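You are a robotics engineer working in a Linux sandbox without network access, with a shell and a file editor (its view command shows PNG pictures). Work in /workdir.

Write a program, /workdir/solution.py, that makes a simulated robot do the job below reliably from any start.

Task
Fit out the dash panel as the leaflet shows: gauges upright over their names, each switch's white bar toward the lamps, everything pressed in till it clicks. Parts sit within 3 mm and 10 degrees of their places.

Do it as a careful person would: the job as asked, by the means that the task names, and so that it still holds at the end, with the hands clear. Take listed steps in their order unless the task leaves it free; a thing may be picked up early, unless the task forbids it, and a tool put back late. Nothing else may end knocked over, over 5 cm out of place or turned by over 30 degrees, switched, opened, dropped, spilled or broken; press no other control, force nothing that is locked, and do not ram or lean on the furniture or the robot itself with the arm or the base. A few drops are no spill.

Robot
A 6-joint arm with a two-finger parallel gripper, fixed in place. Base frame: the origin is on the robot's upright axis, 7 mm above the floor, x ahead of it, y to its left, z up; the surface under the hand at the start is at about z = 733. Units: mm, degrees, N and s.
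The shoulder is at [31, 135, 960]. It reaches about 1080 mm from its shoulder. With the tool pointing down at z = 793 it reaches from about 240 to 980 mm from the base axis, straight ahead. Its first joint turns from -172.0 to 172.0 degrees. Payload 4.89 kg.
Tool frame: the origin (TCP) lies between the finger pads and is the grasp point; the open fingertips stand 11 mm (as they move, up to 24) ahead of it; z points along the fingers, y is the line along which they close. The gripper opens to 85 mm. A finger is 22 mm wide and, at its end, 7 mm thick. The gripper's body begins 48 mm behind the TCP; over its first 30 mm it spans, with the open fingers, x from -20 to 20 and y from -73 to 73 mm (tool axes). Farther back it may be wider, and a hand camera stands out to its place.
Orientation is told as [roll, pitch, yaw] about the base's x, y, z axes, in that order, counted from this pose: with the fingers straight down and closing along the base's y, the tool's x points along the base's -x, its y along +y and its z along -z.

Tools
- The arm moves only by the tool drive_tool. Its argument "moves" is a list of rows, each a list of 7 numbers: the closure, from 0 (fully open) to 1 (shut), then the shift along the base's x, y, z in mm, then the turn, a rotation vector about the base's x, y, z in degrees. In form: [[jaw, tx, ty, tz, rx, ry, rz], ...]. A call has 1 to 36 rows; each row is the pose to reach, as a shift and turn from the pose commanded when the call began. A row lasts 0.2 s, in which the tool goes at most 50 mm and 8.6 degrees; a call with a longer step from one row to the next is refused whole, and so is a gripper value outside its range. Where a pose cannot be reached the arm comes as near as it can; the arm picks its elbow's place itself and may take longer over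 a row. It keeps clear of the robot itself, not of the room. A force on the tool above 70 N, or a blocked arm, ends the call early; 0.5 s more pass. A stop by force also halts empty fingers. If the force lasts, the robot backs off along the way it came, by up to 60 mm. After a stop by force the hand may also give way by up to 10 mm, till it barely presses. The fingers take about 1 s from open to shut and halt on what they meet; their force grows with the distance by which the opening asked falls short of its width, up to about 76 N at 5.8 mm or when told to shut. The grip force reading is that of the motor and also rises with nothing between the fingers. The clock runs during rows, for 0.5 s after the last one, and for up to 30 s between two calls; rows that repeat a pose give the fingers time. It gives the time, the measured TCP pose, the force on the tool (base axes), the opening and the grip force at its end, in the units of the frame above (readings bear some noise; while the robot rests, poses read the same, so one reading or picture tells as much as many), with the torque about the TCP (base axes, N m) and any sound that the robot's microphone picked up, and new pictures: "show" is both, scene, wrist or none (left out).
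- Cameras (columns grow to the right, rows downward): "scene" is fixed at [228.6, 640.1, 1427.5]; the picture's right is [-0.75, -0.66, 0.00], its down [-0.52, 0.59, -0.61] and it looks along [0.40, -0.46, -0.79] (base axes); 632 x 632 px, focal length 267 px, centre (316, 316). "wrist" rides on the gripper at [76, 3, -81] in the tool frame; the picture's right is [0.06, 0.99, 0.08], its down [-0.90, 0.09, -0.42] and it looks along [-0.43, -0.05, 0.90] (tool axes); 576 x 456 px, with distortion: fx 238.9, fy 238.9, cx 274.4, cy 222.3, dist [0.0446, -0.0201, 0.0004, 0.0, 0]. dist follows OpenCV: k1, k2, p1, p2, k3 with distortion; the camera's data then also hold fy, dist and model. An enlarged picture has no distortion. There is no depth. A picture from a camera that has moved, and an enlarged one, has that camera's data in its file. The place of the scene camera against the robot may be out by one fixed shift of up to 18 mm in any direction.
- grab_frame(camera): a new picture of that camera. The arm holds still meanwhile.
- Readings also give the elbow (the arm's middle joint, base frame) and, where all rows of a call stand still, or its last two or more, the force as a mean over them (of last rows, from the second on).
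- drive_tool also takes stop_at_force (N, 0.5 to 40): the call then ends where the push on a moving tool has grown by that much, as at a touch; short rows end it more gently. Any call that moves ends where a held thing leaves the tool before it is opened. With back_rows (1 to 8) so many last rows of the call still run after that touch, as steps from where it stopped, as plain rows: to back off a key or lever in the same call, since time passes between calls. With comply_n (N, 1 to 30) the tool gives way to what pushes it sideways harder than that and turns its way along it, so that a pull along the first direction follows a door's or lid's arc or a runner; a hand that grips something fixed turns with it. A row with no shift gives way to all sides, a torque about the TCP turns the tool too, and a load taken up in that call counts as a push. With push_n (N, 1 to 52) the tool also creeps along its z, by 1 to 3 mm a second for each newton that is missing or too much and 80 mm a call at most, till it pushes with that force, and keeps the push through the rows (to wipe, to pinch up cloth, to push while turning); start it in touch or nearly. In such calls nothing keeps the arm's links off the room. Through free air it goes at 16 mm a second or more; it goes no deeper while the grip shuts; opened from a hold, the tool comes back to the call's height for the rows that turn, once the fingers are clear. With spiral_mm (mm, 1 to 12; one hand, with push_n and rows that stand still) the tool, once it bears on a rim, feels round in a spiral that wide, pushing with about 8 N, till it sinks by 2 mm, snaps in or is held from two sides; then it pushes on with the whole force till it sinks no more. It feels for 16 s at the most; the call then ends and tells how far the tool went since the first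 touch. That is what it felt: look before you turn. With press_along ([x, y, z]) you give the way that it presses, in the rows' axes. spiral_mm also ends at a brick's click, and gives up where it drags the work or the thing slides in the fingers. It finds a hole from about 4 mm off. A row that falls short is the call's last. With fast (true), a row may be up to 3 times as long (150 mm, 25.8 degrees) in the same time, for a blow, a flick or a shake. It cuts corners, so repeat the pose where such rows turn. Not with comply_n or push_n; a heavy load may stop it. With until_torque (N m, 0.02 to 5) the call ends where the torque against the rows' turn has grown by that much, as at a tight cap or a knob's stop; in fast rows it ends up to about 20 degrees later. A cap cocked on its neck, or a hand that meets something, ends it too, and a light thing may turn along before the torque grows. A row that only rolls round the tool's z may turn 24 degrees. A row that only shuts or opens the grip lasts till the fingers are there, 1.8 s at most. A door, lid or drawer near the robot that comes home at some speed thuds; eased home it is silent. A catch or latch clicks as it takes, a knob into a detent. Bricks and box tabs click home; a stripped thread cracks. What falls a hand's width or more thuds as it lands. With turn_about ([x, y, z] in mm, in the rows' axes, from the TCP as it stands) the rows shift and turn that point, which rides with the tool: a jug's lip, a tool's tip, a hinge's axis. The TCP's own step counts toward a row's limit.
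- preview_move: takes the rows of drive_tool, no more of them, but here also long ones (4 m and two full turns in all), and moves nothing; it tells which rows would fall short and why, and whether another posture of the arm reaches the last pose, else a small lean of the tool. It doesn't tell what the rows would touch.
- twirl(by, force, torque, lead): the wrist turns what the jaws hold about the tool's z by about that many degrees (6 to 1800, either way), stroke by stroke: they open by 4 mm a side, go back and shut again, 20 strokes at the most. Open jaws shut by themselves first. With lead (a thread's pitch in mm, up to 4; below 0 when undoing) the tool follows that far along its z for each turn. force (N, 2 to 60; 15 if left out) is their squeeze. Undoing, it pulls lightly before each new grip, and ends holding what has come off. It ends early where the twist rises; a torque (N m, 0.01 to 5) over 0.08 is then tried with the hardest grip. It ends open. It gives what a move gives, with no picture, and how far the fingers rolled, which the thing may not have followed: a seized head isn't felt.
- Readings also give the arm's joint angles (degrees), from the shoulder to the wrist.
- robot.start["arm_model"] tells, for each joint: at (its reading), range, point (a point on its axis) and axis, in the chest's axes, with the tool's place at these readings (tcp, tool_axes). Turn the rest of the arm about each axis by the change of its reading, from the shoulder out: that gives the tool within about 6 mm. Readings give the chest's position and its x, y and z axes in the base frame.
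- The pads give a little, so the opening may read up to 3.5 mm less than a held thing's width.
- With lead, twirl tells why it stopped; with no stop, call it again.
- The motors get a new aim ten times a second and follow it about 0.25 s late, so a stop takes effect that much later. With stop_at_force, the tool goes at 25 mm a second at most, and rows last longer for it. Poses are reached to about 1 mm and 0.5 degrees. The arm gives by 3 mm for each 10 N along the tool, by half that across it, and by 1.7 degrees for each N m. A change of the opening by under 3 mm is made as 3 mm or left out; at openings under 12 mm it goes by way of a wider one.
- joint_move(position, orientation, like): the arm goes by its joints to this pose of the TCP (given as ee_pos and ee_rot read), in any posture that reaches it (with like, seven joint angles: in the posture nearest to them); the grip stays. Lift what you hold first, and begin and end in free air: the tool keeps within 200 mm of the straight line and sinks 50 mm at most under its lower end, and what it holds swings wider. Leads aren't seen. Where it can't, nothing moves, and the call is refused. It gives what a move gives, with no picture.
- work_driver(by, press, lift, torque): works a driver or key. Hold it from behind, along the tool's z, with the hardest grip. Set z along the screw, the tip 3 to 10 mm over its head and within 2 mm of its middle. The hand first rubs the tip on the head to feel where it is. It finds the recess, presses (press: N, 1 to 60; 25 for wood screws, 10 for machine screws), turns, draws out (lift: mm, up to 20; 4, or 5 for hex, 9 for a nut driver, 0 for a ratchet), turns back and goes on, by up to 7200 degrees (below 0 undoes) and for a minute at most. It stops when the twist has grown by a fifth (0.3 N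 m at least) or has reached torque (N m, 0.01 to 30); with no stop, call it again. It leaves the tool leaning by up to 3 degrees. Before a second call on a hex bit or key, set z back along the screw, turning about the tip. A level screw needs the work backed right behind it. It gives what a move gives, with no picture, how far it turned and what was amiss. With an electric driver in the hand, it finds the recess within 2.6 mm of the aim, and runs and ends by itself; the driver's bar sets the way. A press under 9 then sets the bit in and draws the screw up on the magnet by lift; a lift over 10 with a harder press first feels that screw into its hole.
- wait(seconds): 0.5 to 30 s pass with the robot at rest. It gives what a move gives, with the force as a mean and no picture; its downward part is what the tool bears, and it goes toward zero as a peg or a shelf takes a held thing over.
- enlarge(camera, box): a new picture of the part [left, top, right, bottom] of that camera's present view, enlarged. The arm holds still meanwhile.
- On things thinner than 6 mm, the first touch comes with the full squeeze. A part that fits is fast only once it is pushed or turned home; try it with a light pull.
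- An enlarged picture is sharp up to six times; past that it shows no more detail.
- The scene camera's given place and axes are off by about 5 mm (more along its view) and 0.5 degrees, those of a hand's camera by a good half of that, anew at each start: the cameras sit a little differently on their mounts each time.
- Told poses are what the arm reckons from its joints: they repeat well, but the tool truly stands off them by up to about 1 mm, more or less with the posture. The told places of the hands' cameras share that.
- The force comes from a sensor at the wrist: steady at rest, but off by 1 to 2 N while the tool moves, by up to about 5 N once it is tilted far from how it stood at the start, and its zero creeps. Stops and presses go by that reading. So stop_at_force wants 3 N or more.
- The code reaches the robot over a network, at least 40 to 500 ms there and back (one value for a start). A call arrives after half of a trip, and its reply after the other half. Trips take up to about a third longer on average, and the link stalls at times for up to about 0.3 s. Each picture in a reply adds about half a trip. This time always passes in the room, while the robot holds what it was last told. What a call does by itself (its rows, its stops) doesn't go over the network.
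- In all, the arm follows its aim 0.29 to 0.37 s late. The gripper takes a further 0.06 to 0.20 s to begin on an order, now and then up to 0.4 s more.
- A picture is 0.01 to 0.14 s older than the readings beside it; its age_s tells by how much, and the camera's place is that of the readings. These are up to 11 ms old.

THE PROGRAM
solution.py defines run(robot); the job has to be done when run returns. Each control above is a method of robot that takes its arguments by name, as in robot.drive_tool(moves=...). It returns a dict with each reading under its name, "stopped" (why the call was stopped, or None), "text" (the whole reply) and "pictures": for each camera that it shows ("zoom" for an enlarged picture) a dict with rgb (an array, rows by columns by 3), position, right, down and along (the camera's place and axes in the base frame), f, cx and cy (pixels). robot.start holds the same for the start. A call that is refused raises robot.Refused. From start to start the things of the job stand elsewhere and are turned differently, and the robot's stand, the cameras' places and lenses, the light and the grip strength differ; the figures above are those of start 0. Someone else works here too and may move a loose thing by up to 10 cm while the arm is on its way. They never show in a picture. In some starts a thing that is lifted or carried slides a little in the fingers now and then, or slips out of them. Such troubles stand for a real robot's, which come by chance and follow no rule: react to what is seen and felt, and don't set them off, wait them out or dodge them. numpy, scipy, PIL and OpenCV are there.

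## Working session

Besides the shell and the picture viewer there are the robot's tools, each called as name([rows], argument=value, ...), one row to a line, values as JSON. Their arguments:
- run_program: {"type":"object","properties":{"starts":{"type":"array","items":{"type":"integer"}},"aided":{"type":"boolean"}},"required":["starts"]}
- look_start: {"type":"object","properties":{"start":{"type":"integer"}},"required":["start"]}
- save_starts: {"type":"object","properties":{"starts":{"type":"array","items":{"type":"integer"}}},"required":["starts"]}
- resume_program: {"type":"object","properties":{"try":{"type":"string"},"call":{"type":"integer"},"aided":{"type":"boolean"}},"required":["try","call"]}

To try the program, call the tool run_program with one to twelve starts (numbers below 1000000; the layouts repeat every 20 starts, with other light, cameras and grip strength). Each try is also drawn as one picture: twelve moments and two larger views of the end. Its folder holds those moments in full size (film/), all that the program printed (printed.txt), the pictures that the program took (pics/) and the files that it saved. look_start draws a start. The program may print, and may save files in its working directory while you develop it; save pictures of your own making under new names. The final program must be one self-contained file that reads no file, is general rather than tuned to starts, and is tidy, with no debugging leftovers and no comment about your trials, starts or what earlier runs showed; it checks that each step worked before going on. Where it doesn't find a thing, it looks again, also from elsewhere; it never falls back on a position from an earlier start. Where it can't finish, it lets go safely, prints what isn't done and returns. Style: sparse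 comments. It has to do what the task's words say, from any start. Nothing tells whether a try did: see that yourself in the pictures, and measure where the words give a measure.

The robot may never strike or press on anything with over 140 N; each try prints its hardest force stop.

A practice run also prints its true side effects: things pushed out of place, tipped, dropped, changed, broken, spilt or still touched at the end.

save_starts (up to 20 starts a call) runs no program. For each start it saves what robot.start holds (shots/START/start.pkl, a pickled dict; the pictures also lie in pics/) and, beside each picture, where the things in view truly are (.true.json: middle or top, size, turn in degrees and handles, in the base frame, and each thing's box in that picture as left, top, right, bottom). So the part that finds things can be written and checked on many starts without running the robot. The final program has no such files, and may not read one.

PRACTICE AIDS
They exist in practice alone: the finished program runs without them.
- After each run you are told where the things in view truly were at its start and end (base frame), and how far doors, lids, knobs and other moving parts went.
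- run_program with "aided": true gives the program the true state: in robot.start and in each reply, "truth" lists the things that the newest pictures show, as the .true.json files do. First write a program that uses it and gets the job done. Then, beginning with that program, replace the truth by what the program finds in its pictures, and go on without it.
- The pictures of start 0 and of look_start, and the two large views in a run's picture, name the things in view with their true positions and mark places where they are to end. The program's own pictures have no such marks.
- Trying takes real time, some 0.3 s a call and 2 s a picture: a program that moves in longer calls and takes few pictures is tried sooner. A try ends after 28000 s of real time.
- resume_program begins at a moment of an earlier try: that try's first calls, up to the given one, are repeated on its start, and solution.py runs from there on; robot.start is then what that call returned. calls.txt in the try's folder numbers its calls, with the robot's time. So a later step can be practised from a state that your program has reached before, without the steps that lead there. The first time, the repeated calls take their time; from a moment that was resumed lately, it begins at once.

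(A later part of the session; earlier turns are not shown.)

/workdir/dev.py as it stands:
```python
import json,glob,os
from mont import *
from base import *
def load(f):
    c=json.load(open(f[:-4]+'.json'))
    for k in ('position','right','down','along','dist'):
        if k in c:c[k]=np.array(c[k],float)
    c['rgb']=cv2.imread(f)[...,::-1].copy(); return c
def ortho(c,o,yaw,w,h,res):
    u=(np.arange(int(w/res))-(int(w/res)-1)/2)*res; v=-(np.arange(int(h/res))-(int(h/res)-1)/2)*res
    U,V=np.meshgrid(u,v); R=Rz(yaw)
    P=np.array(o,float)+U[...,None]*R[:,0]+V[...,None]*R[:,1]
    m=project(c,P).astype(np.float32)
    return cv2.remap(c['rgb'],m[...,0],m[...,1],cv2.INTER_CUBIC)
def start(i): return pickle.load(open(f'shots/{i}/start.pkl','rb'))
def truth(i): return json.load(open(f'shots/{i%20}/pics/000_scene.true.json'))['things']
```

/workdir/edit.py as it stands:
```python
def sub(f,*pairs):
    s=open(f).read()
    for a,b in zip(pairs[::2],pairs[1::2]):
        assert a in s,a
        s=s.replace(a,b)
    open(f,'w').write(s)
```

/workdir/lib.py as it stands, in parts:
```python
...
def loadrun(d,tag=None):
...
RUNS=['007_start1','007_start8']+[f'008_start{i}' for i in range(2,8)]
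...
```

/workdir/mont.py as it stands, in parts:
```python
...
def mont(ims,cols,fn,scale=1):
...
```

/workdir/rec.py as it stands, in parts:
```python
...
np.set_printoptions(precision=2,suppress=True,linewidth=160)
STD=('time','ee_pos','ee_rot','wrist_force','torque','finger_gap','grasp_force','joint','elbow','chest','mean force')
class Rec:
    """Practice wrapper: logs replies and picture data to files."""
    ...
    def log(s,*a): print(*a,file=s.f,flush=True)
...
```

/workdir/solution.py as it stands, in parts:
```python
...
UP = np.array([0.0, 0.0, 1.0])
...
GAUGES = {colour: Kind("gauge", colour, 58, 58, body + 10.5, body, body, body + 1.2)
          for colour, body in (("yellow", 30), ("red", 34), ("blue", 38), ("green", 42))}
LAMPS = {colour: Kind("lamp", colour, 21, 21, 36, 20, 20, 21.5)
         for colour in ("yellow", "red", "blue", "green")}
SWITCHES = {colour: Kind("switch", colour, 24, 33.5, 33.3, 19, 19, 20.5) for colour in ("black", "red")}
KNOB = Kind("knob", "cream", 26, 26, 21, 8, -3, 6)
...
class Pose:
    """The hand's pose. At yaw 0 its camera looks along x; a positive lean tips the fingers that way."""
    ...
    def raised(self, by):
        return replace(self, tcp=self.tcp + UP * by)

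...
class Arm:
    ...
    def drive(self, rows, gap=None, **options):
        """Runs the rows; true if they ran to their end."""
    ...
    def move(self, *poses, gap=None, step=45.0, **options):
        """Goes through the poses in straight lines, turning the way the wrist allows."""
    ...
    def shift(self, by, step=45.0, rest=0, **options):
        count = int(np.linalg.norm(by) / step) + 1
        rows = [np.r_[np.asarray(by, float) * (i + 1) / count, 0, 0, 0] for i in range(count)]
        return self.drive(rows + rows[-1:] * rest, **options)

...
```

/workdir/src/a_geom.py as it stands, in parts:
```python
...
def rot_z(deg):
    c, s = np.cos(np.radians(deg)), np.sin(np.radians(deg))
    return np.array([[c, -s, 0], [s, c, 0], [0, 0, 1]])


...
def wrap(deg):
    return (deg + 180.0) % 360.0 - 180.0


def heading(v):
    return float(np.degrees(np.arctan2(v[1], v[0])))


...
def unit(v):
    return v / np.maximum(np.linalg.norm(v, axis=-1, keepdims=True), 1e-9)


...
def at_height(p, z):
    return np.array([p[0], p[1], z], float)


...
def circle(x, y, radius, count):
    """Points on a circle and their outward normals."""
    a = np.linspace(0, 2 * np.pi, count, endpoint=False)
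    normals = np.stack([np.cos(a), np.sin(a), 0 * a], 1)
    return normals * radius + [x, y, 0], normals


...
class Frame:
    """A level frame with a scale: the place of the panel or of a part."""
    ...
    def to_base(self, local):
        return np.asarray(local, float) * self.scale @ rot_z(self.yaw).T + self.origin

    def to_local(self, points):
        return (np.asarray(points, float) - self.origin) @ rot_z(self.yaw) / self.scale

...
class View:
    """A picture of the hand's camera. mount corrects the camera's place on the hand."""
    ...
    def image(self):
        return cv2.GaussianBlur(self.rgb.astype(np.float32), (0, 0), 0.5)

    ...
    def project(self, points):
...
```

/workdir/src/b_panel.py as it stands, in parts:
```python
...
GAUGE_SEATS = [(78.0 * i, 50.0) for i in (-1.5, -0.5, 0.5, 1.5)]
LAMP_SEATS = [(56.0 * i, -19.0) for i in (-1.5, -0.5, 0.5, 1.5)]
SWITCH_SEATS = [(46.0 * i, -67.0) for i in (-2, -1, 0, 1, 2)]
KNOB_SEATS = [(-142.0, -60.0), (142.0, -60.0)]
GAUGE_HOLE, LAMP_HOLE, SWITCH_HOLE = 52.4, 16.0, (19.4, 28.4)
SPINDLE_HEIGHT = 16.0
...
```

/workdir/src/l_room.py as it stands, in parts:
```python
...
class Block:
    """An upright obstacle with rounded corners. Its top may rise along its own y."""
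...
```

View /workdir/v/a.png

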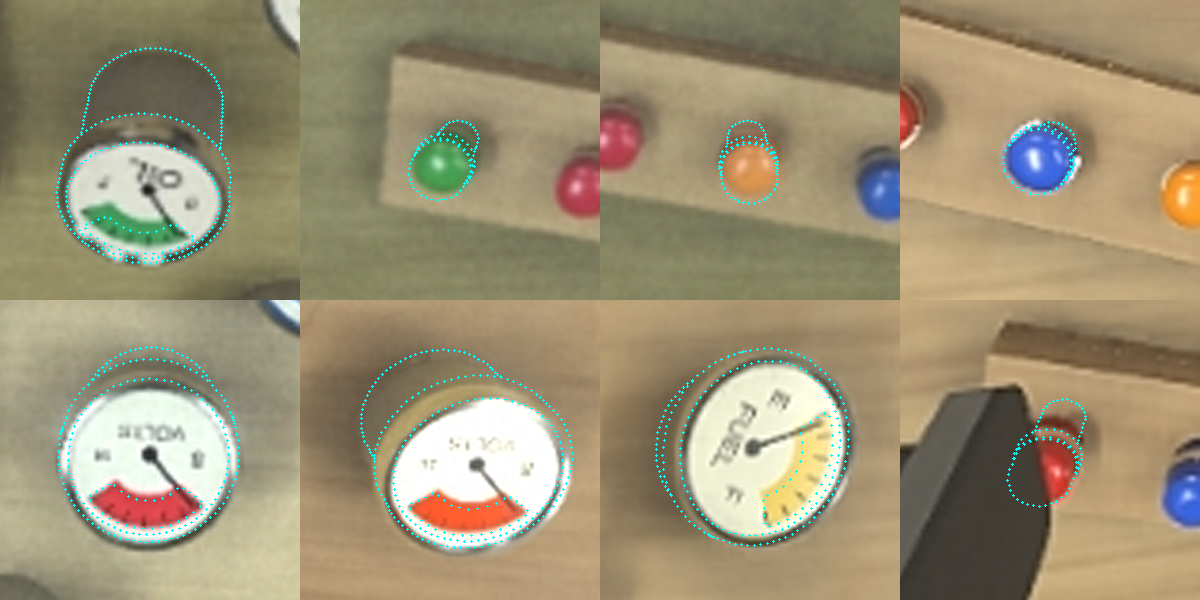

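```bash
cd /workdir && cat > t3.py <<'EOF'
from lib import *
I=[]
for r in RUNS:
    M,panel,mount=loadrun(r,'leaf'); m=M[0]; I.append(m['rgb'][::-1,::-1])
    A=pickle.load(open(f'runs/{r}/meta.pkl','rb')); T=[t for a in A for t in a['truth'] or [] if t['name']=='leaflet']
    for t in T[:1]: print(r,panel.to_local(t['centre'])*panel.scale,round(t['yaw']-panel.yaw,1),t['size'],t['foot_top_z'],round(panel.scale,3),round(panel.origin[2]-66*panel.scale,1))
mont(I,4,'v/a.png',.85)
EOF
python t3.py
```

```text
007_start1 [-49.37 248.33  73.23] 5.5 [444.0, 203.0, 280.0] [746.0, 1027.0] 1.008 747.2
007_start8 [-13.79 312.69  66.93] -6.5 [435.0, 200.0, 275.0] [739.0, 1014.0] 1.071 738.4
008_start2 [132.43 231.81  63.53] 1.9 [416.0, 191.0, 263.0] [732.0, 994.0] 1.029 731.6
008_start3 [-30.88 263.16  64.53] 12.3 [402.0, 184.0, 254.0] [747.0, 1002.0] 0.939 747.5
008_start4 [ 28.69 280.69  54.43] 16.7 [399.0, 183.0, 252.0] [741.0, 993.0] 1.081 741.2
008_start5 [-118.05  238.51   58.53] 8.0 [393.0, 180.0, 248.0] [730.0, 979.0] 1.003 730.3
008_start6 [ 87.43 283.35  71.03] -10.7 [434.0, 199.0, 274.0] [732.0, 1006.0] 1.001 731.9
008_start7 [120.73 280.22  52.73] 2.8 [390.0, 179.0, 246.0] [747.0, 994.0] 1.065 747.0
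```

View /workdir/v/a.png

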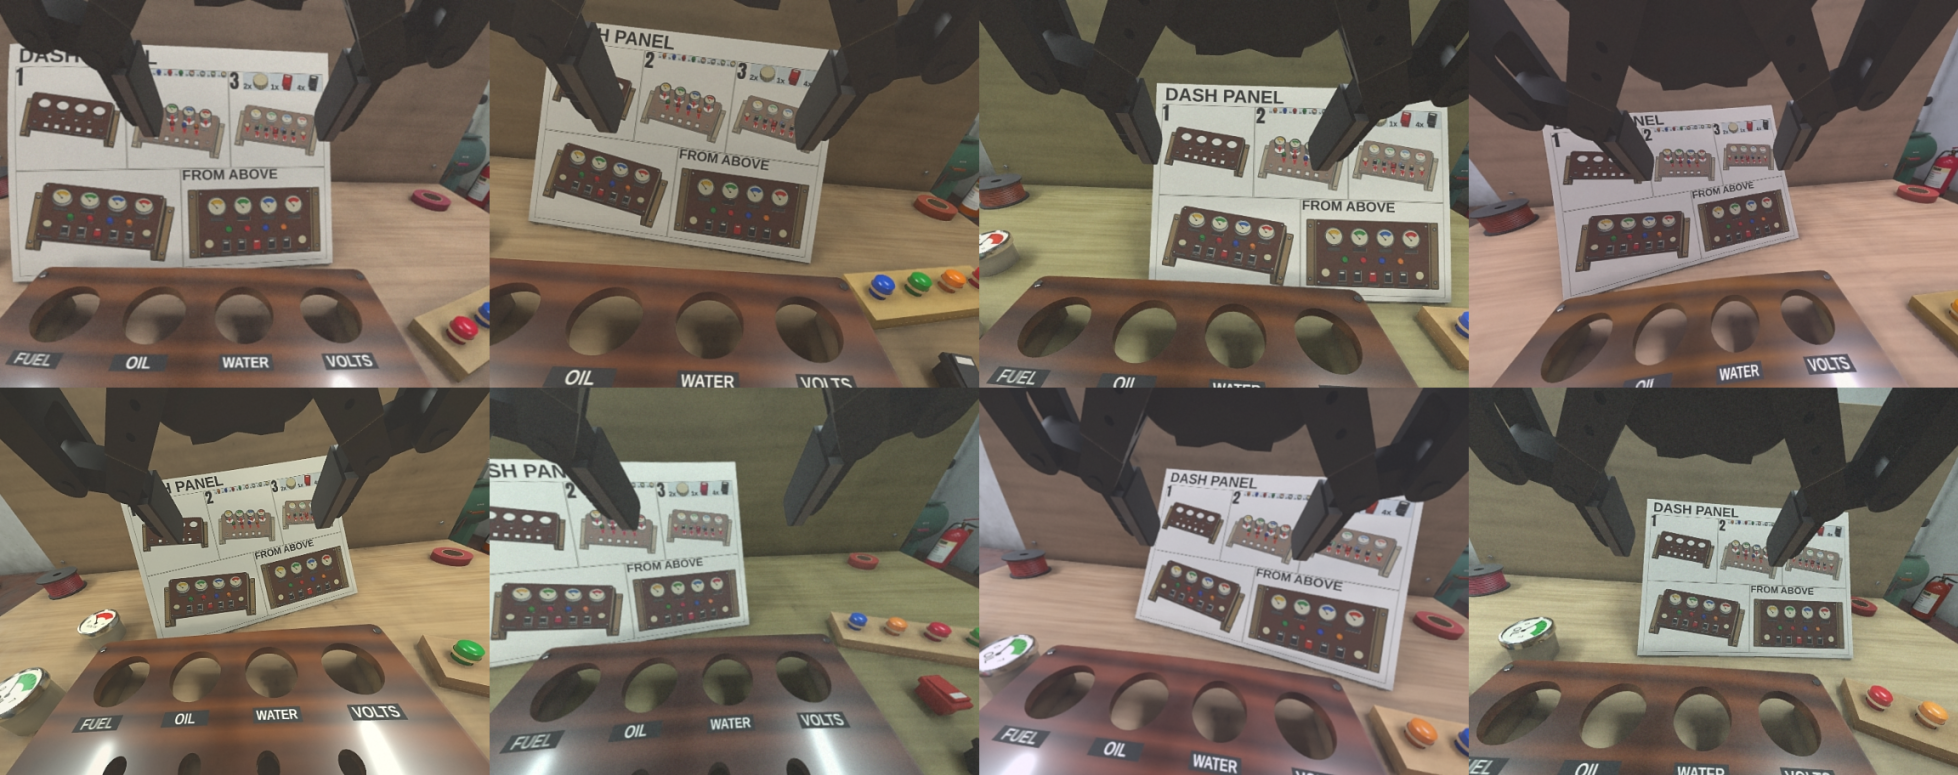

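```bash
cd /workdir && cat > src/e_leaflet.py <<'EOF'
# ---------------------------------------------------------------- the leaflet

PLAN_CORNERS = np.float32([(-200, -100), (200, -100), (200, 100), (-200, 100)])


def find_plans(view):
    """Corners of the dark rectangles printed on a pale sheet, from the reader's lower left."""
    pale = view.image.min(2)
    for share in (0.7, 0.6, 0.8):
        sheet = pale > share * ndimage.maximum_filter(cv2.medianBlur(pale, 5), len(pale) // 3)
        contours, nesting = cv2.findContours(sheet.astype(np.uint8), cv2.RETR_CCOMP, cv2.CHAIN_APPROX_NONE)
        for contour, (*_, outer) in zip(contours, nesting[0]):
            area = cv2.contourArea(contour)
            if outer < 0 or area < 1500:
                continue
            corners = cv2.approxPolyDP(cv2.convexHull(contour, clockwise=True), 0.06 * area ** 0.5, True)[:, 0]
            if len(corners) == 4 and abs(cv2.contourArea(corners) / area - 1) < 0.06:
                rays = unit(view.rays(corners) @ view.axes.T)
                left = unit(np.cross(UP, rays.mean(0)))
                yield np.roll(corners, -np.argmax(rays @ (left - 2 * UP)), 0).astype(np.float32)


EOF
cat > t3.py <<'EOF'
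from lib import *
I=[];Z=[]
for r in RUNS:
    M,panel,mount=loadrun(r,'leaf'); m=M[0]; v=View(m,mount); table=panel.origin[2]-66*panel.scale
    A=pickle.load(open(f'runs/{r}/meta.pkl','rb')); t=[t for a in A for t in a['truth'] or [] if t['name']=='leaflet'][0]
    C=list(find_plans(v)); print(r,len(C),[c.mean(0) for c in C])
    c=C[0]; H=cv2.getPerspectiveTransform(c,PLAN_CORNERS*np.float32([1,-1])+np.float32([220,120])); im=cv2.warpPerspective(v.rgb,H,(440,240),flags=cv2.INTER_CUBIC); Z.append(im.copy())
    I.append(im)
    ok,rv,tv=cv2.solvePnP(np.c_[PLAN_CORNERS,np.zeros(4)],v.rays(c)[:,:2].copy(),np.eye(3),None,flags=cv2.SOLVEPNP_IPPE); R=v.axes@cv2.Rodrigues(rv)[0]
    sl=np.degrees(np.arctan2(t['size'][2],t['size'][1])); Rt=rot_z(t['yaw'])@Rotation.from_euler('x',sl,degrees=True).as_matrix(); d=v.rays(c)@v.axes.T
    P=v.position+d*((t['centre']-v.position)@Rt[:,2]/(d@Rt[:,2]))[:,None]
    print('   yaw err',round(heading(R[:,0])-t['yaw'],1),'slope',round(np.degrees(np.arcsin(R[2,1])),1),round(sl,1),(((P-t['centre'])@Rt)[:,:2]/t['size'][0]*1000).round().ravel())
im=cv2.resize(np.mean(Z,0).astype(np.uint8),None,fx=1,fy=1)
for x,y in GAUGE_SEATS+LAMP_SEATS+SWITCH_SEATS+KNOB_SEATS: cv2.circle(im,(int(220+x),int(120-y)),1,(0,255,255),-1)
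mont(I+[im],3,'v/a.png',1.3)
EOF
python t3.py
```

```text
007_start1 3 [array([276.25, 194.75], dtype=float32), array([276.5 , 194.75], dtype=float32), array([276.5 , 194.75], dtype=float32)]
   yaw err 1.7 slope 60.9 54.1 [  18. -335.  463. -343.  479. -116.   22. -110.]
007_start8 3 [array([279.5, 210.5], dtype=float32), array([279.5 , 210.75], dtype=float32), array([279.5, 211. ], dtype=float32)]
   yaw err -5.3 slope 63.4 54.0 [  20. -340.  462. -340.  467. -115.   10. -118.]
008_start2 2 [array([112.5, 156.5], dtype=float32), array([113. , 156.5], dtype=float32)]
   yaw err -0.5 slope 61.3 54.0 [  22. -337.  473. -345.  502. -122.   44. -114.]
008_start3 3 [array([252.75, 197.5 ], dtype=float32), array([252.75, 197.5 ], dtype=float32), array([252.75, 198.  ], dtype=float32)]
   yaw err -1.1 slope 59.7 54.1 [  21. -339.  465. -338.  477. -115.   19. -118.]
008_start4 3 [array([216.25, 233.  ], dtype=float32), array([216.25, 233.25], dtype=float32), array([216.25, 233.  ], dtype=float32)]
   yaw err 0.3 slope 62.1 54.0 [  20. -335.  464. -342.  492. -119.   38. -110.]
008_start5 3 [array([343.75, 206.5 ], dtype=float32), array([343.75, 206.5 ], dtype=float32), array([343.5, 206. ], dtype=float32)]
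   yaw err -1.0 slope 61.7 54.0 [  16. -341.  460. -338.  464. -117.    6. -118.]
008_start6 3 [array([176.25, 175.  ], dtype=float32), array([176.5 , 175.25], dtype=float32), array([176.5, 175. ], dtype=float32)]
   yaw err -2.1 slope 58.3 54.0 [  23. -340.  467. -338.  475. -114.   19. -120.]
008_start7 3 [array([187.75, 177.25], dtype=float32), array([187., 177.], dtype=float32), array([187.5, 177. ], dtype=float32)]
   yaw err 1.0 slope 58.7 54.0 [  28. -341.  470. -331.  480. -109.   29. -119.]
```

View /workdir/v/a.png

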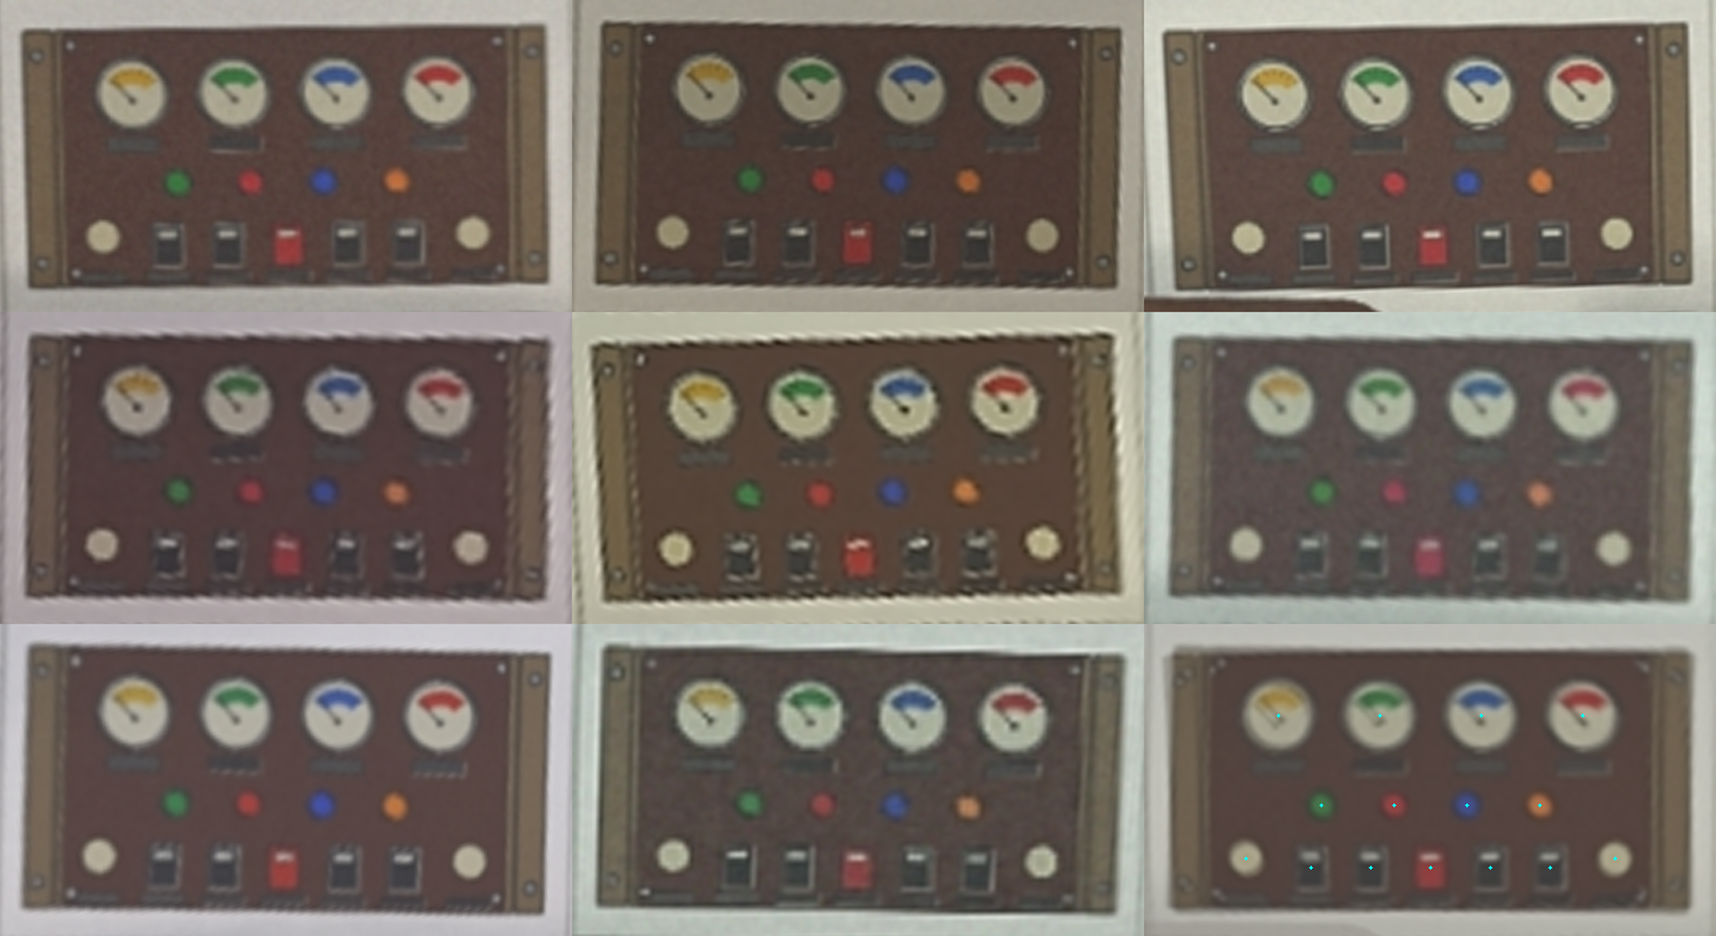

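```bash
cd /workdir && cat >> src/e_leaflet.py <<'EOF'
def read_plan(view, corners):
    """The kind of part at each seat and the pixels of the seats, or None if this is not the plan."""
    middle = np.float32([220, 120])
    warp = cv2.getPerspectiveTransform(corners, PLAN_CORNERS + middle)
    cells = np.dstack(np.meshgrid(range(440), range(240))) - middle

    def within(seat, radius):
        return np.linalg.norm(cells - seat, axis=2) < radius

    plan = cv2.warpPerspective(view.image, warp, (440, 240))
    paper = np.median(plan[(np.abs(cells) > [206, 106]).any(2)], 0)
    value = (plan / paper).max(2)
    discs, found = np.float32(GAUGE_SEATS + KNOB_SEATS), []
    for seat, radius in zip(discs, [26] * 4 + [12.5] * 2):
        disc = (value > (np.median(value) + 0.85) / 2) & within(seat, radius + 9)
        if not 0.5 < disc.sum() / (np.pi * radius ** 2) < 1.5:
            return None
        found.append(cells[disc].mean(0))
    warp = cv2.findHomography(np.float32(found) + middle, discs + middle)[0] @ warp
    plan = cv2.warpPerspective(view.image, warp, (440, 240)) / paper

    def tints(seats, up):
        colours = np.float32([[plan[within((x, y + up), 4.5)].mean(0) for x, y in seats]])
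        return cv2.cvtColor(colours, cv2.COLOR_RGB2HSV)[0, :, :2].T

    order = []
    for kinds, (hue, saturation) in ((GAUGES, tints(GAUGE_SEATS, 17)), (LAMPS, tints(LAMP_SEATS, 0))):
        cost = np.abs(wrap(hue[:, None] - [HUES[kind.colour][0] for kind in kinds]))
        rows, columns = linear_sum_assignment(cost ** 2)
        if cost[rows, columns].max() > 40 or saturation.min() < 0.15:
            return None
        order += [kinds[i] for i in columns]
    order += [SWITCHES[int(saturation > 0.3)] for saturation in tints(SWITCH_SEATS, -4)[1]] + [KNOB] * 2
    return order, cv2.perspectiveTransform(np.float32([SEATS]) + middle, np.linalg.inv(warp))[0]


def place_leaflet(view, pixels, panel, table):
    """The stand of the leaflet, from where the seats of its plan show."""
    across, up = (np.array(SEATS) * PLAN_SCALE + PLAN_MIDDLE).T
    on_sheet = np.column_stack([across, up * np.cos(SHEET_SLOPE), up * np.sin(SHEET_SLOPE)])

    def sheet(x):
        return Frame(at_height(x, table), x[2], x[3])

    guess = np.r_[panel.to_base([0, 170, 0])[:2], panel.yaw, 420]
    frame = sheet(least_squares(lambda x: (view.project(sheet(x).to_base(on_sheet)) - pixels).ravel(), guess).x)
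    slope = np.tan(SHEET_SLOPE)
    return Block(frame.to_base([0, 0.23, 0.23 * slope]), frame.yaw, frame.scale + 16, 0.46 * frame.scale, slope=slope)


EOF
python - <<'EOF'
from edit import sub
sub('src/e_leaflet.py','''(-200, 100)])
''','''(-200, 100)])
# The plan's scale and its place from the middle of the sheet's foot, in widths of the sheet.
PLAN_SCALE, PLAN_MIDDLE = 0.0011, (0.243, 0.16)
SHEET_SLOPE = np.radians(60)
''')
sub('src/b_panel.py','GAUGE_HOLE, LAMP_HOLE, SW','SEATS = GAUGE_SEATS + LAMP_SEATS + SWITCH_SEATS + KNOB_SEATS\nGAUGE_HOLE, LAMP_HOLE, SW')
EOF
cat > t3.py <<'EOF'
from lib import *
import lib
D=[]
for r in RUNS:
    M,panel,mount=loadrun(r,'leaf'); m=M[0]; v=View(m,mount); table=panel.origin[2]-66*panel.scale
    A=pickle.load(open(f'runs/{r}/meta.pkl','rb')); t=[t for a in A for t in a['truth'] or [] if t['name']=='leaflet'][0]
    order,px=read_plan(v,next(find_plans(v))); print(''.join(k.colour[0] for k in order)); D.append((v,px,panel,table,t))
def res(x):
    lib.PLAN_SCALE=x[0]/1000; lib.PLAN_MIDDLE=x[1:3]; lib.SHEET_SLOPE=x[3]; out=[]
    for v,px,panel,table,t in D:
        b=place_leaflet(v,px,panel,table); out.append(np.r_[((b.top-t['centre'])@rot_z(t['yaw']))[:2],b.yaw-t['yaw'],b.width-16-t['size'][0]])
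    return np.array(out)
x=least_squares(lambda x:res(x).ravel(),[1.1,.243,.16,1.047],diff_step=1e-3).x; print(list(x)); print(res(x))
EOF
python t3.py
```

```text
ygbrgrbobbrbbcc
ygbrgrbobbrbbcc
ygbrgrbobbrbbcc
ygbrgrbobbrbbcc
ygbrgrbobbrbbcc
ygbrgrbobbrbbcc
ygbrgrbobbrbbcc
ygbrgrbobbrbbcc
[np.float64(1.0971492247058845), np.float64(0.24050538524070644), np.float64(0.16318350645982957), np.float64(1.068792210826048)]
[[ 0.43  0.49 -0.34  0.56]
 [-0.24  0.07 -0.46 -0.36]
 [ 0.63 -0.24 -0.14  1.28]
 [-0.44 -0.71 -0.24 -0.38]
 [ 0.2   0.09  0.11 -0.67]
 [-0.73  0.45 -0.39  0.31]
 [ 0.11 -0.19 -0.4  -0.5 ]
 [-0.02 -0.54  0.8  -0.15]]
```

```bash
cd /workdir && python - <<'EOF'
from edit import sub
sub('src/e_leaflet.py','0.0011, (0.243, 0.16)','0.001097, (0.24, 0.163)','np.radians(60)','np.radians(61)')
EOF
grep -n -E "70 N|7[0-9](\.[0-9])? N" runs/008_start6/log.txt | cut -c1-300; n=$(grep -n -E "70 N|7[0-9](\.[0-9])? N" runs/008_start6/log.txt | head -1 | cut -d: -f1); sed -n "$((n-9)),$((n+3))p" runs/008_start6/log.txt | cut -c1-230; grep -h "left the tool" runs/008*/log.txt | cut -c1-300;  grep -h -B4 "left the tool" runs/008_start3/log.txt | cut -c1-200; python -c "
import pickle;s=pickle.load(open('shots/0/start.pkl','rb'));print([j['range'] for j in s['arm_model']['joints']] if 'joints' in s['arm_model'] else s['arm_model'])"
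```

```text
368:  # 305 547.1 shift<_run_code [667.8, 83.9, 837.7] [-0.3, 0.1, -5.5] F [-0.1, 0.4, 1.4] g 0.0 29.9 !!stops so far: 1, the hardest at 72 N !!stopped in row 4: the force on the tool passed its limit at 72 N (the readings are from after the stop); the commanded pose is now the measured one
370:  # 306 549.9 move<travel [676.3, -177.7, 821.2] [0.1, -0.1, 6.1] F [-0.3, 0.1, 0.5] g 64.3 0.1 !!stops so far: 1, the hardest at 72 N
372:  # 308 551.2 move<_run_code [676.1, -176.6, 800.8] [0.0, -0.2, 6.1] F [0.2, 0.1, 0.7] g 37.6 0.0 !!stops so far: 1, the hardest at 72 N
373:  # 309 553.0 move<_run_code [676.3, -176.9, 776.8] [-0.1, 0.3, 5.6] F [0.1, 0.2, 0.9] g 37.6 0.1 !!stops so far: 1, the hardest at 72 N
374:  # 310 554.9 set_gap<_run_code [676.3, -176.9, 776.8] [-0.1, 0.3, 5.6] F [0.0, 0.27, 1.06] g 24.0 39.8 !!stops so far: 1, the hardest at 72 N
377:  # 312 556.5 shift<_run_code [676.2, -176.9, 801.3] [-0.1, 0.3, 5.6] F [-0.1, -0.1, -0.5] g 24.0 40.2 !!stops so far: 1, the hardest at 72 N
378:  # 313 559.4 move<travel [663.3, 37.9, 850.1] [0.0, -0.1, -5.1] F [0.1, 0.3, 0.3] g 24.0 39.6 !!stops so far: 1, the hardest at 72 N
381:  # 315 562.4 shift<_run_code [663.9, 37.9, 825.2] [0.0, -0.1, -5.1] F [0.2, 0.5, 1.5] g 24.0 39.7 !!stops so far: 1, the hardest at 72 N !!stopped in row 10: the force on the tool changed by as much as was asked; the commanded pose now lies on the row's line, as far along as the tool got
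382:  # 316 564.2 shift<_run_code [664.1, 37.7, 825.1] [0.0, -0.2, -5.1] F [-1.98, 0.87, 14.06] g 24.0 39.9 !!stops so far: 1, the hardest at 72 N
383:  # 317 566.1 shift<_run_code [664.2, 37.6, 824.7] [0.0, -0.4, -5.1] F [-3.73, 2.24, 27.04] g 24.0 40.3 !!stops so far: 1, the hardest at 72 N
384:  # 318 567.9 shift<_run_code [664.8, 37.5, 822.3] [0.0, -0.5, -5.1] F [-5.87, 2.73, 34.64] g 24.0 39.5 !!stops so far: 1, the hardest at 72 N
385:  # 319 569.7 shift<_run_code [664.9, 37.5, 822.3] [0.0, -0.3, -5.1] F [-8.89, 3.17, 48.28] g 24.0 40.2 !!stops so far: 1, the hardest at 72 N
386:  # 320 571.4 shift<_run_code [664.9, 37.5, 822.2] [0.0, -0.3, -5.1] F [-10.23, 3.4, 55.17] g 24.0 40.0 !!stops so far: 1, the hardest at 72 N
388:  # 321 572.8 shift<_run_code [664.4, 37.3, 822.4] [0.0, -0.3, -5.1] F [2.0, 1.0, 1.3] g 24.0 39.4 !!stops so far: 1, the hardest at 72 N
389:  # 322 574.5 set_gap<_run_code [663.1, 37.8, 822.3] [0.0, -0.3, -5.1] F [0.88, 0.45, 0.44] g 32.9 0.1 !!stops so far: 1, the hardest at 72 N
390:  # 323 575.9 shift<_run_code [663.3, 37.3, 862.0] [0.0, -0.3, -5.1] F [0.0, 0.2, 0.0] g 32.9 0.1 !!stops so far: 1, the hardest at 72 N
391:  # 324 577.6 move<_run_code [664.1, 37.8, 871.2] [-0.2, 0.2, -5.1] F [0.2, 0.3, -0.3] g 0.0 31.9 !!stops so far: 1, the hardest at 72 N
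392:  # 325 581.3 shift<_run_code [663.7, 37.7, 837.7] [-0.2, 0.2, -5.1] F [-0.3, 0.3, 1.5] g 0.0 30.3 !!stops so far: 1, the hardest at 72 N !!stopped in row 14: the force on the tool changed by as much as was asked; the commanded pose now lies on the row's line, as far along as the tool got
393:  # 326 583.2 shift<_run_code [664.0, 37.7, 837.2] [-0.2, -0.2, -5.1] F [-2.71, 0.68, 13.16] g 0.0 29.7 !!stops so far: 1, the hardest at 72 N
394:  # 327 585.0 shift<_run_code [664.0, 37.7, 836.7] [-0.2, -0.5, -5.1] F [-8.12, 1.18, 26.92] g 0.0 30.3 !!stops so far: 1, the hardest at 72 N
395:  # 328 586.8 shift<_run_code [663.9, 37.7, 836.5] [-0.2, -0.7, -5.1] F [-12.3, 1.74, 38.76] g 0.0 30.1 !!stops so far: 1, the hardest at 72 N
396:  # 329 588.5 shift<_run_code [663.8, 37.7, 836.4] [-0.2, -0.9, -5.1] F [-14.4, 1.99, 45.63] g 0.0 29.8 !!stops so far: 1, the hardest at 72 N
397:  # 330 590.1 shift<_run_code [663.7, 37.7, 836.3] [-0.2, -1.1, -5.1] F [-16.41, 2.24, 52.49] g 0.0 29.8 !!stops so far: 1, the hardest at 72 N
398:  # 331 591.7 shift<_run_code [663.6, 37.7, 836.1] [-0.2, -1.2, -5.1] F [-18.39, 2.47, 59.36] g 0.0 29.5 !!stops so far: 1, the hardest at 72 N
400:  # 332 593.6 shift<_run_code [664.0, 37.8, 877.1] [-0.2, 0.2, -5.1] F [0.3, 0.2, 0.0] g 0.0 32.1 !!stops so far: 1, the hardest at 72 N
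402:  # 333 597.1 move<travel [696.3, 410.0, 806.4] [0.4, 0.0, 32.8] F [0.4, 0.4, 0.5] g 66.0 0.0 !!stops so far: 1, the hardest at 72 N
404:  # 335 599.0 move<_run_code [697.1, 410.2, 786.9] [-0.1, 0.1, 32.8] F [0.3, 0.2, 0.5] g 38.9 0.2 !!stops so far: 1, the hardest at 72 N
405:  # 336 601.0 move<_run_code [697.3, 410.4, 761.5] [0.0, 0.1, 33.3] F [0.3, 0.1, 0.7] g 38.9 0.1 !!stops so far: 1, the hardest at 72 N
406:  # 337 602.7 set_gap<_run_code [697.3, 410.4, 761.6] [0.0, 0.1, 33.3] F [0.38, 0.22, 0.87] g 25.6 40.2 !!stops so far: 1, the hardest at 72 N
409:  # 339 604.3 shift<_run_code [697.1, 410.0, 786.5] [0.0, 0.2, 33.3] F [0.1, 0.2, -0.6] g 25.6 39.8 !!stops so far: 1, the hardest at 72 N
410:  # 340 607.4 move<travel [692.5, 269.7, 850.1] [-0.1, -0.3, -5.1] F [0.1, 0.3, 0.5] g 25.6 39.8 !!stops so far: 1, the hardest at 72 N
411:  # 341 608.4 move<settle [692.3, 270.5, 849.8] [-0.1, -0.3, -5.6] F [0.3, 0.5, 0.8] g 25.6 40.3 !!stops so far: 1, the hardest at 72 N
414:  # 343 611.1 shift<_run_code [692.3, 270.3, 832.3] [-0.1, -0.3, -5.6] F [0.4, -0.1, 1.1] g 25.6 40.1 !!stops so far: 1, the hardest at 72 N !!stopped in row 8: the force on the tool changed by as much as was asked; the commanded pose now lies on the row's line, as far along as the tool got
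415:  # 344 612.9 shift<_run_code [692.4, 270.2, 832.1] [0.0, -0.3, -5.6] F [-2.62, -0.75, 12.91] g 25.6 39.6 !!stops so far: 1, the hardest at 72 N
416:  # 345 614.8 shift<_run_code [693.0, 270.3, 828.8] [0.0, -0.7, -5.6] F [-1.14, -2.12, 18.91] g 25.6 40.2 !!stops so far: 1, the hardest at 72 N
417:  # 346 616.6 shift<_run_code [693.1, 270.4, 823.1] [0.0, -0.6, -5.6] F [-0.66, -2.29, 18.95] g 25.6 40.2 !!stops so far: 1, the hardest at 72 N
418:  # 347 618.4 shift<_run_code [693.4, 270.2, 822.2] [0.0, -0.6, -5.6] F [-3.78, -3.09, 30.47] g 25.6 39.1 !!stops so far: 1, the hardest at 72 N
419:  # 348 620.2 shift<_run_code [693.4, 270.2, 822.1] [0.0, -0.6, -5.6] F [-7.01, -3.94, 42.95] g 25.6 40.0 !!stops so far: 1, the hardest at 72 N
420:  # 349 621.9 shift<_run_code [693.4, 270.2, 822.1] [0.0, -0.5, -5.6] F [-8.61, -4.38, 49.3] g 25.6 39.7 !!stops so far: 1, the hardest at 72 N
421:  # 350 623.8 shift<_run_code [693.5, 270.2, 822.1] [0.0, -0.4, -5.6] F [-10.24, -4.81, 55.5] g 25.6 39.4 !!stops so far: 1, the hardest at 72 N
423:  # 351 625.4 shift<_run_code [692.7, 270.2, 828.2] [-0.2, 0.0, -5.6] F [1.9, -1.5, -1.0] g 25.6 40.0 !!stops so far: 1, the hardest at 72 N
424:  # 352 626.9 set_gap<_run_code [691.9, 270.6, 829.0] [-0.3, -0.1, -5.6] F [0.59, -0.12, -0.2] g 34.0 0.1 !!stops so far: 1, the hardest at 72 N
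425:  # 353 628.5 shift<_run_code [691.9, 270.5, 868.6] [-0.3, -0.1, -5.6] F [0.2, 0.4, 0.4] g 34.0 0.1 !!stops so far: 1, the hardest at 72 N
426:  # 354 630.2 move<_run_code [692.2, 270.4, 880.9] [0.3, 0.2, -5.1] F [0.0, 0.3, -0.4] g 0.0 31.4 !!stops so far: 1, the hardest at 72 N
427:  # 355 633.7 shift<_run_code [692.4, 270.5, 847.6] [0.3, 0.2, -5.1] F [0.3, 0.2, 1.6] g 0.0 30.5 !!stops so far: 1, the hardest at 72 N !!stopped in row 14: the force on the tool changed by as much as was asked; the commanded pose now lies on the row's line, as far along as the tool got
428:  # 356 635.5 shift<_run_code [692.5, 270.5, 847.4] [0.3, 0.1, -5.1] F [-2.69, -0.31, 13.02] g 0.0 29.8 !!stops so far: 1, the hardest at 72 N
429:  # 357 637.4 shift<_run_code [692.3, 270.7, 846.4] [0.3, 0.1, -5.1] F [-5.83, -0.74, 24.29] g 0.0 29.9 !!heard: snap !!stops so far: 1, the hardest at 72 N
431:  # 358 639.0 shift<_run_code [692.2, 270.1, 887.3] [0.3, 0.2, -5.1] F [0.1, 0.3, -0.4] g 0.0 32.0 !!stops so far: 1, the hardest at 72 N
433:  # 359 641.7 move<travel [617.1, 433.2, 806.9] [0.1, 0.0, 30.0] F [-0.1, -0.1, 0.9] g 65.5 0.1 !!stops so far: 1, the hardest at 72 N
435:  # 361 643.9 move<_run_code [617.4, 432.7, 786.8] [0.1, -0.1, 29.9] F [-0.3, -0.2, 0.7] g 39.6 0.0 !!stops so far: 1, the hardest at 72 N
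436:  # 362 645.9 move<_run_code [616.7, 433.0, 761.0] [-0.4, 0.1, 29.9] F [0.5, 0.1, 0.8] g 39.6 0.0 !!stops so far: 1, the hardest at 72 N
437:  # 363 647.6 set_gap<_run_code [616.8, 432.8, 762.0] [-0.4, 0.1, 29.9] F [0.14, 0.14, 0.45] g 25.6 39.6 !!stops so far: 1, the hardest at 72 N
440:  # 365 649.2 shift<_run_code [616.5, 432.9, 786.5] [-0.4, 0.1, 29.9] F [0.4, 0.3, -0.4] g 25.6 39.8 !!stops so far: 1, the hardest at 72 N
441:  # 366 653.0 move<travel [666.1, -12.9, 850.1] [0.2, -0.1, -5.2] F [0.1, -0.1, 0.8] g 25.6 39.6 !!stops so far: 1, the hardest at 72 N
444:  # 368 655.7 shift<_run_code [666.4, -12.7, 832.6] [0.2, -0.1, -5.2] F [0.4, 0.2, 1.2] g 25.6 39.7 !!stops so far: 1, the hardest at 72 N !!stopped in row 8: the force on the tool changed by as much as was asked; the commanded pose now lies on the row's line, as far along as the tool got
445:  # 369 657.5 shift<_run_code [666.6, -12.8, 832.3] [0.2, -0.2, -5.2] F [-2.64, 0.99, 13.76] g 25.6 40.4 !!stops so far: 1, the hardest at 72 N
446:  # 370 659.4 shift<_run_code [667.3, -13.0, 828.0] [0.1, -0.4, -5.2] F [-1.63, -0.87, 18.59] g 25.2 39.7 !!stops so far: 1, the hardest at 72 N
447:  # 371 661.2 shift<_run_code [667.5, -13.0, 822.6] [0.1, -0.4, -5.2] F [-1.09, -0.24, 19.78] g 25.2 40.2 !!stops so far: 1, the hardest at 72 N
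448:  # 372 663.0 shift<_run_code [667.7, -13.1, 822.0] [0.0, -0.4, -5.2] F [-4.31, 0.62, 32.14] g 25.2 38.9 !!stops so far: 1, the hardest at 72 N
449:  # 373 664.8 shift<_run_code [667.7, -13.1, 822.0] [0.0, -0.3, -5.2] F [-7.24, 1.45, 45.72] g 25.2 40.4 !!stops so far: 1, the hardest at 72 N
450:  # 374 666.5 shift<_run_code [667.7, -13.1, 822.0] [0.0, -0.3, -5.2] F [-8.61, 1.83, 52.76] g 25.2 40.0 !!stops so far: 1, the hardest at 72 N
451:  # 375 668.1 shift<_run_code [667.8, -13.1, 821.9] [0.0, -0.3, -5.2] F [-10.25, 2.23, 59.64] g 25.2 39.5 !!stops so far: 1, the hardest at 72 N
453:  # 376 669.8 shift<_run_code [667.0, -13.0, 828.9] [0.2, -0.2, -5.2] F [2.9, -1.9, -1.4] g 25.2 39.7 !!stops so far: 1, the hardest at 72 N
454:  # 377 671.4 set_gap<_run_code [667.0, -13.0, 828.9] [0.2, -0.2, -5.2] F [0.72, -0.31, -0.32] g 34.0 0.0 !!stops so far: 1, the hardest at 72 N
455:  # 378 672.8 shift<_run_code [666.5, -12.9, 868.8] [0.2, -0.2, -5.2] F [0.4, 0.3, 0.0] g 34.0 0.1 !!stops so far: 1, the hardest at 72 N
456:  # 379 674.6 move<_run_code [666.0, -12.7, 881.6] [0.0, 0.3, -5.2] F [0.3, 0.0, -0.1] g 0.0 31.9 !!stops so far: 1, the hardest at 72 N
457:  # 380 678.1 shift<_run_code [666.3, -12.9, 847.6] [0.0, 0.3, -5.2] F [0.2, -0.2, 1.4] g 0.0 29.7 !!stops so far: 1, the hardest at 72 N !!stopped in row 14: the force on the tool changed by as much as was asked; the commanded pose now lies on the row's line, as far along as the tool got
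458:  # 381 680.0 shift<_run_code [666.4, -12.8, 847.4] [0.0, 0.2, -5.2] F [-2.93, 0.68, 14.1] g 0.0 29.8 !!stops so far: 1, the hardest at 72 N
459:  # 382 681.8 shift<_run_code [666.3, -12.6, 846.3] [0.0, 0.2, -5.2] F [-5.94, 1.57, 26.75] g 0.0 30.1 !!heard: snap !!stops so far: 1, the hardest at 72 N
461:  # 383 683.4 shift<_run_code [666.0, -12.5, 887.6] [0.0, 0.3, -5.2] F [0.3, -0.3, -0.1] g 0.0 32.3 !!stops so far: 1, the hardest at 72 N
462:  # 384 685.4 move<travel [778.3, 119.6, 937.9] [-0.1, -0.2, -5.2] F [0.1, -0.3, 0.4] g 85.2 0.1 !!stops so far: 1, the hardest at 72 N
  # 297 531.6 move<_run_code [667.9, 83.8, 871.7] [-0.3, 0.2, -5.5] F [-0.2, -0.1, -0.2] g 0.0 32.6
  # 298 535.3 shift<_run_code [668.5, 83.1, 837.6] [-0.3, 0.1, -5.5] F [-0.2, 0.1, 1.9] g 0.0 29.8 !!stopped in row 14: the force on the tool changed by as much as was asked; the commanded pose now lies on the row's line, as far a
  # 299 537.1 shift<_run_code [668.9, 83.2, 837.2] [-0.3, -0.2, -5.5] F [-3.21, 0.13, 13.26] g 0.0 30.2
  # 300 539.0 shift<_run_code [668.9, 83.3, 837.0] [-0.4, -0.5, -5.5] F [-7.29, -1.51, 26.95] g 0.0 29.8
  # 301 540.8 shift<_run_code [668.8, 83.3, 836.8] [-0.4, -0.8, -5.5] F [-11.5, -1.06, 38.69] g 0.0 30.1
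  # 302 542.5 shift<_run_code [668.7, 83.3, 836.7] [-0.3, -0.9, -5.5] F [-14.54, 1.05, 45.61] g 0.0 30.0
  # 303 544.1 shift<_run_code [668.5, 83.4, 836.2] [-0.3, -1.1, -5.5] F [-16.82, 1.05, 52.42] g 0.0 29.9
  # 304 545.7 shift<_run_code [668.4, 83.4, 836.0] [-0.3, -1.3, -5.5] F [-18.78, 1.37, 59.06] g 0.0 30.0
   TOP 1.312936797855059 -0.2870632021449637 59.06 0
  # 305 547.1 shift<_run_code [667.8, 83.9, 837.7] [-0.3, 0.1, -5.5] F [-0.1, 0.4, 1.4] g 0.0 29.9 !!stops so far: 1, the hardest at 72 N !!stopped in row 4: the force on the tool passed its limit at 72 N (the readings are from af
PART black switch [ 676. -177.  732.] 90 0 6.2
  # 306 549.9 move<travel [676.3, -177.7, 821.2] [0.1, -0.1, 6.1] F [-0.3, 0.1, 0.5] g 64.3 0.1 !!stops so far: 1, the hardest at 72 N
  # pic 47 close_up<_run_code<_run_module_as_main
  # 95 178.6 move<travel [819.4, 323.6, 910.3] [0.4, -21.9, 20.1] F [0.3, 0.2, 0.1] g 0.0 24.9 !!heard: thud !!stopped in row 8: the held thing left the tool; the commanded pose is now the measured one
  # 161 264.4 move<travel [763.0, -48.2, 896.4] [-0.2, 0.0, -12.7] F [0.5, 0.4, -0.1] g 0.0 38.1 !!stopped in row 7: the held thing left the tool; the commanded pose is now the measured one
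  # 92 174.2 set_gap<_run_code [881.2, 534.9, 803.6] [-0.2, -21.9, -3.7] F [0.1, -0.38, 0.11] g 54.1 66.8
  # pic 21 close_up<inhand<_run_code
   inhand grip [-10.69   0.4  -34.07] -150 0 54.1
  # 94 175.8 shift<_run_code [881.2, 535.1, 828.0] [-0.3, -21.8, -3.7] F [0.2, 0.0, -1.9] g 54.1 66.4
  # 95 178.6 move<travel [819.4, 323.6, 910.3] [0.4, -21.9, 20.1] F [0.3, 0.2, 0.1] g 0.0 24.9 !!heard: thud !!stopped in row 8: the held thing left the tool; the commanded pose is now the measured on
{'at': [12.3, -2.83, 0.0, 100.3, 97.53, 90.0, 12.31], 'range': [[-170.0, 170.0], [-95.0, 112.0], [0.0, 0.0], [2.0, 164.0], [-66.0, 273.0], [-170.0, 170.0], [-175.0, 175.0]], 'point': [[60.0, 0.0, 0.0], [30.6, 134.8, 0.0], [30.6, 134.8, 0.0], [38.0, 2.4, 424.5], [417.8, 85.2, 373.5], [390.7, 209.3, 373.5], [488.5, 230.6, 273.7]], 'axis': [[0.0, 0.0, 1.0], [-0.2131, 0.977, 0.0], [0.0, 0.0, 0.0], [-0.2131, 0.977, 0.0], [0.2131, -0.977, 0.0], [-0.977, -0.2131, -0.0011], [0.0011, 0.0002, -1.0]], 'slides': [False, False, False, False, False, False, False], 'tcp': [488.7, 230.6, 131.6], 'tool_axes': [[-1.0, 0.0002, -0.0011], [0.0002, 1.0, 0.0002], [0.0011, 0.0002, -1.0]]}
```

```bash
cd /workdir && cat runs/008_start6/printed.txt | cut -c1-400 | head -8; grep -E "PART|heard|TOP|pressed|RIM" runs/008_start6/log.txt | sed -E 's/!!stops so far[^!]*//; s/<_run_code//; s/ +/ /g' | cut -c1-130 | tail -32; for i in 2 3 4 5 7; do head -1 runs/008_start$i/printed.txt | cut -c1-100; done
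```

```text
clicks 8 11
PART blue lamp [ 783. -185. 740.] -160 0 10.1
 # 169 303.6 shift [716.6, 97.1, 825.8] [-0.1, -0.4, -5.2] F [-9.96, 1.17, 37.15] g 19.9 39.8 !!heard: snap
 pressed 1.8 0.5 F [-9.96 1.17 37.15] tot 18 click 1
PART yellow lamp [ 792. -135. 740.] -50 0 10.5
 # 186 330.6 shift [712.5, 41.0, 822.1] [0.0, -0.1, -5.1] F [-4.62, 1.0, 22.94] g 21.6 40.1 !!heard: snap
 pressed 1.3 -0.9 F [-4.62 1. 22.94] tot 12 click 1
PART black switch [565. -71. 732.] 90 0 27.7
 RIM 13.55491342288201
 pressed 1.6 -0.7 F [-15.37 -3.16 60.72] tot 30 click 0
 TOP 1.2129367978550363 -0.187063202144941 57.43 0
PART black switch [ 624. -131. 732.] 90 0 6.2
 RIM 16.9549134228821
 pressed 1.4 -1.2 F [-13.95 -0.63 55.66] tot 27 click 0
 TOP 1.4129367978550817 -0.2870632021449637 57.08 0
PART red switch [ 587. -312. 732.] 0 0 11.4
 pressed 1.5 -1.6 F [-15.29 -0.27 61.05] tot 30 click 0
 TOP 1.1129367978550135 -0.2870632021449637 58.41 0
 # 277 498.2 shift [672.0, 129.5, 876.8] [0.0, 0.1, -5.2] F [0.2, -0.1, -0.3] g 0.0 32.2 !!heard: snap
PART black switch [ 706. -239. 732.] 90 0 6.2
 pressed 1.6 -2.2 F [-11.18 1.6 59.11] tot 30 click 0
 TOP 1.312936797855059 -0.2870632021449637 59.06 0
PART black switch [ 676. -177. 732.] 90 0 6.2
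 pressed 1.4 -1.6 F [-10.23 3.4 55.17] tot 27 click 0
 TOP 1.4129367978550817 -0.187063202144941 59.36 0
PART cream knob [697. 410. 732.] 130 0 12.4
 pressed 1.6 -8.6 F [-10.24 -4.81 55.5 ] tot 36 click 0
 # 357 637.4 shift [692.3, 270.7, 846.4] [0.3, 0.1, -5.1] F [-5.83, -0.74, 24.29] g 0.0 29.9 !!heard: snap 
 TOP 1.6036316957690815 0.403631695769036 24.29 1
PART cream knob [617. 433. 732.] 120 0 14.4
 pressed 1.5 -9.2 F [-10.25 2.23 59.64] tot 36 click 0
 # 382 681.8 shift [666.3, -12.6, 846.3] [0.0, 0.2, -5.2] F [-5.94, 1.57, 26.75] g 0.0 30.1 !!heard: snap 
 TOP 1.6036316957690815 0.3036316957690133 26.75 1
clicks 12 15
clicks 15 15
clicks 15 15
clicks 13 14
clicks 11 15
```

```bash
cd /workdir && sed -i "s/'mean force')$/'mean force','stops so far')/" rec.py && cat > exp3.py <<'EOF'
def run(robot):
    R=Rec(robot); a=Arm(R); a.jaw=1
    panel=Frame(np.array([738.9,123.14,797.97]),-95.282,1.001)
    for i,mode in ((3,'fb'),(1,'comply'),(0,'push')):
        top=Pose(panel.to_base([*SWITCH_SEATS[i],14.3])+UP*24,panel.yaw+90)
        a.move(top.raised(20),gap=0); a.shift(-UP*25,step=3,stop_at_force=6); n=a.clicks; R.log(mode)
        if mode=='fb':
            for _ in range(12):
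                F=a.force
                if a.clicks>n or F[2]>60: break
                a.shift(np.r_[F[:2]*.3,-np.clip((62-F[2])/4,1,6)],step=3,rest=2)
        elif mode=='comply': a.drive(np.zeros((20,6)),push_n=52,comply_n=2)
        else: a.drive(np.zeros((20,6)),push_n=52)
        a.shift(UP*45,step=5); a.shift(UP*5)
EOF
cat src/[a-z]_*.py rec.py exp3.py > solution.py
```

```text
(no output)
```

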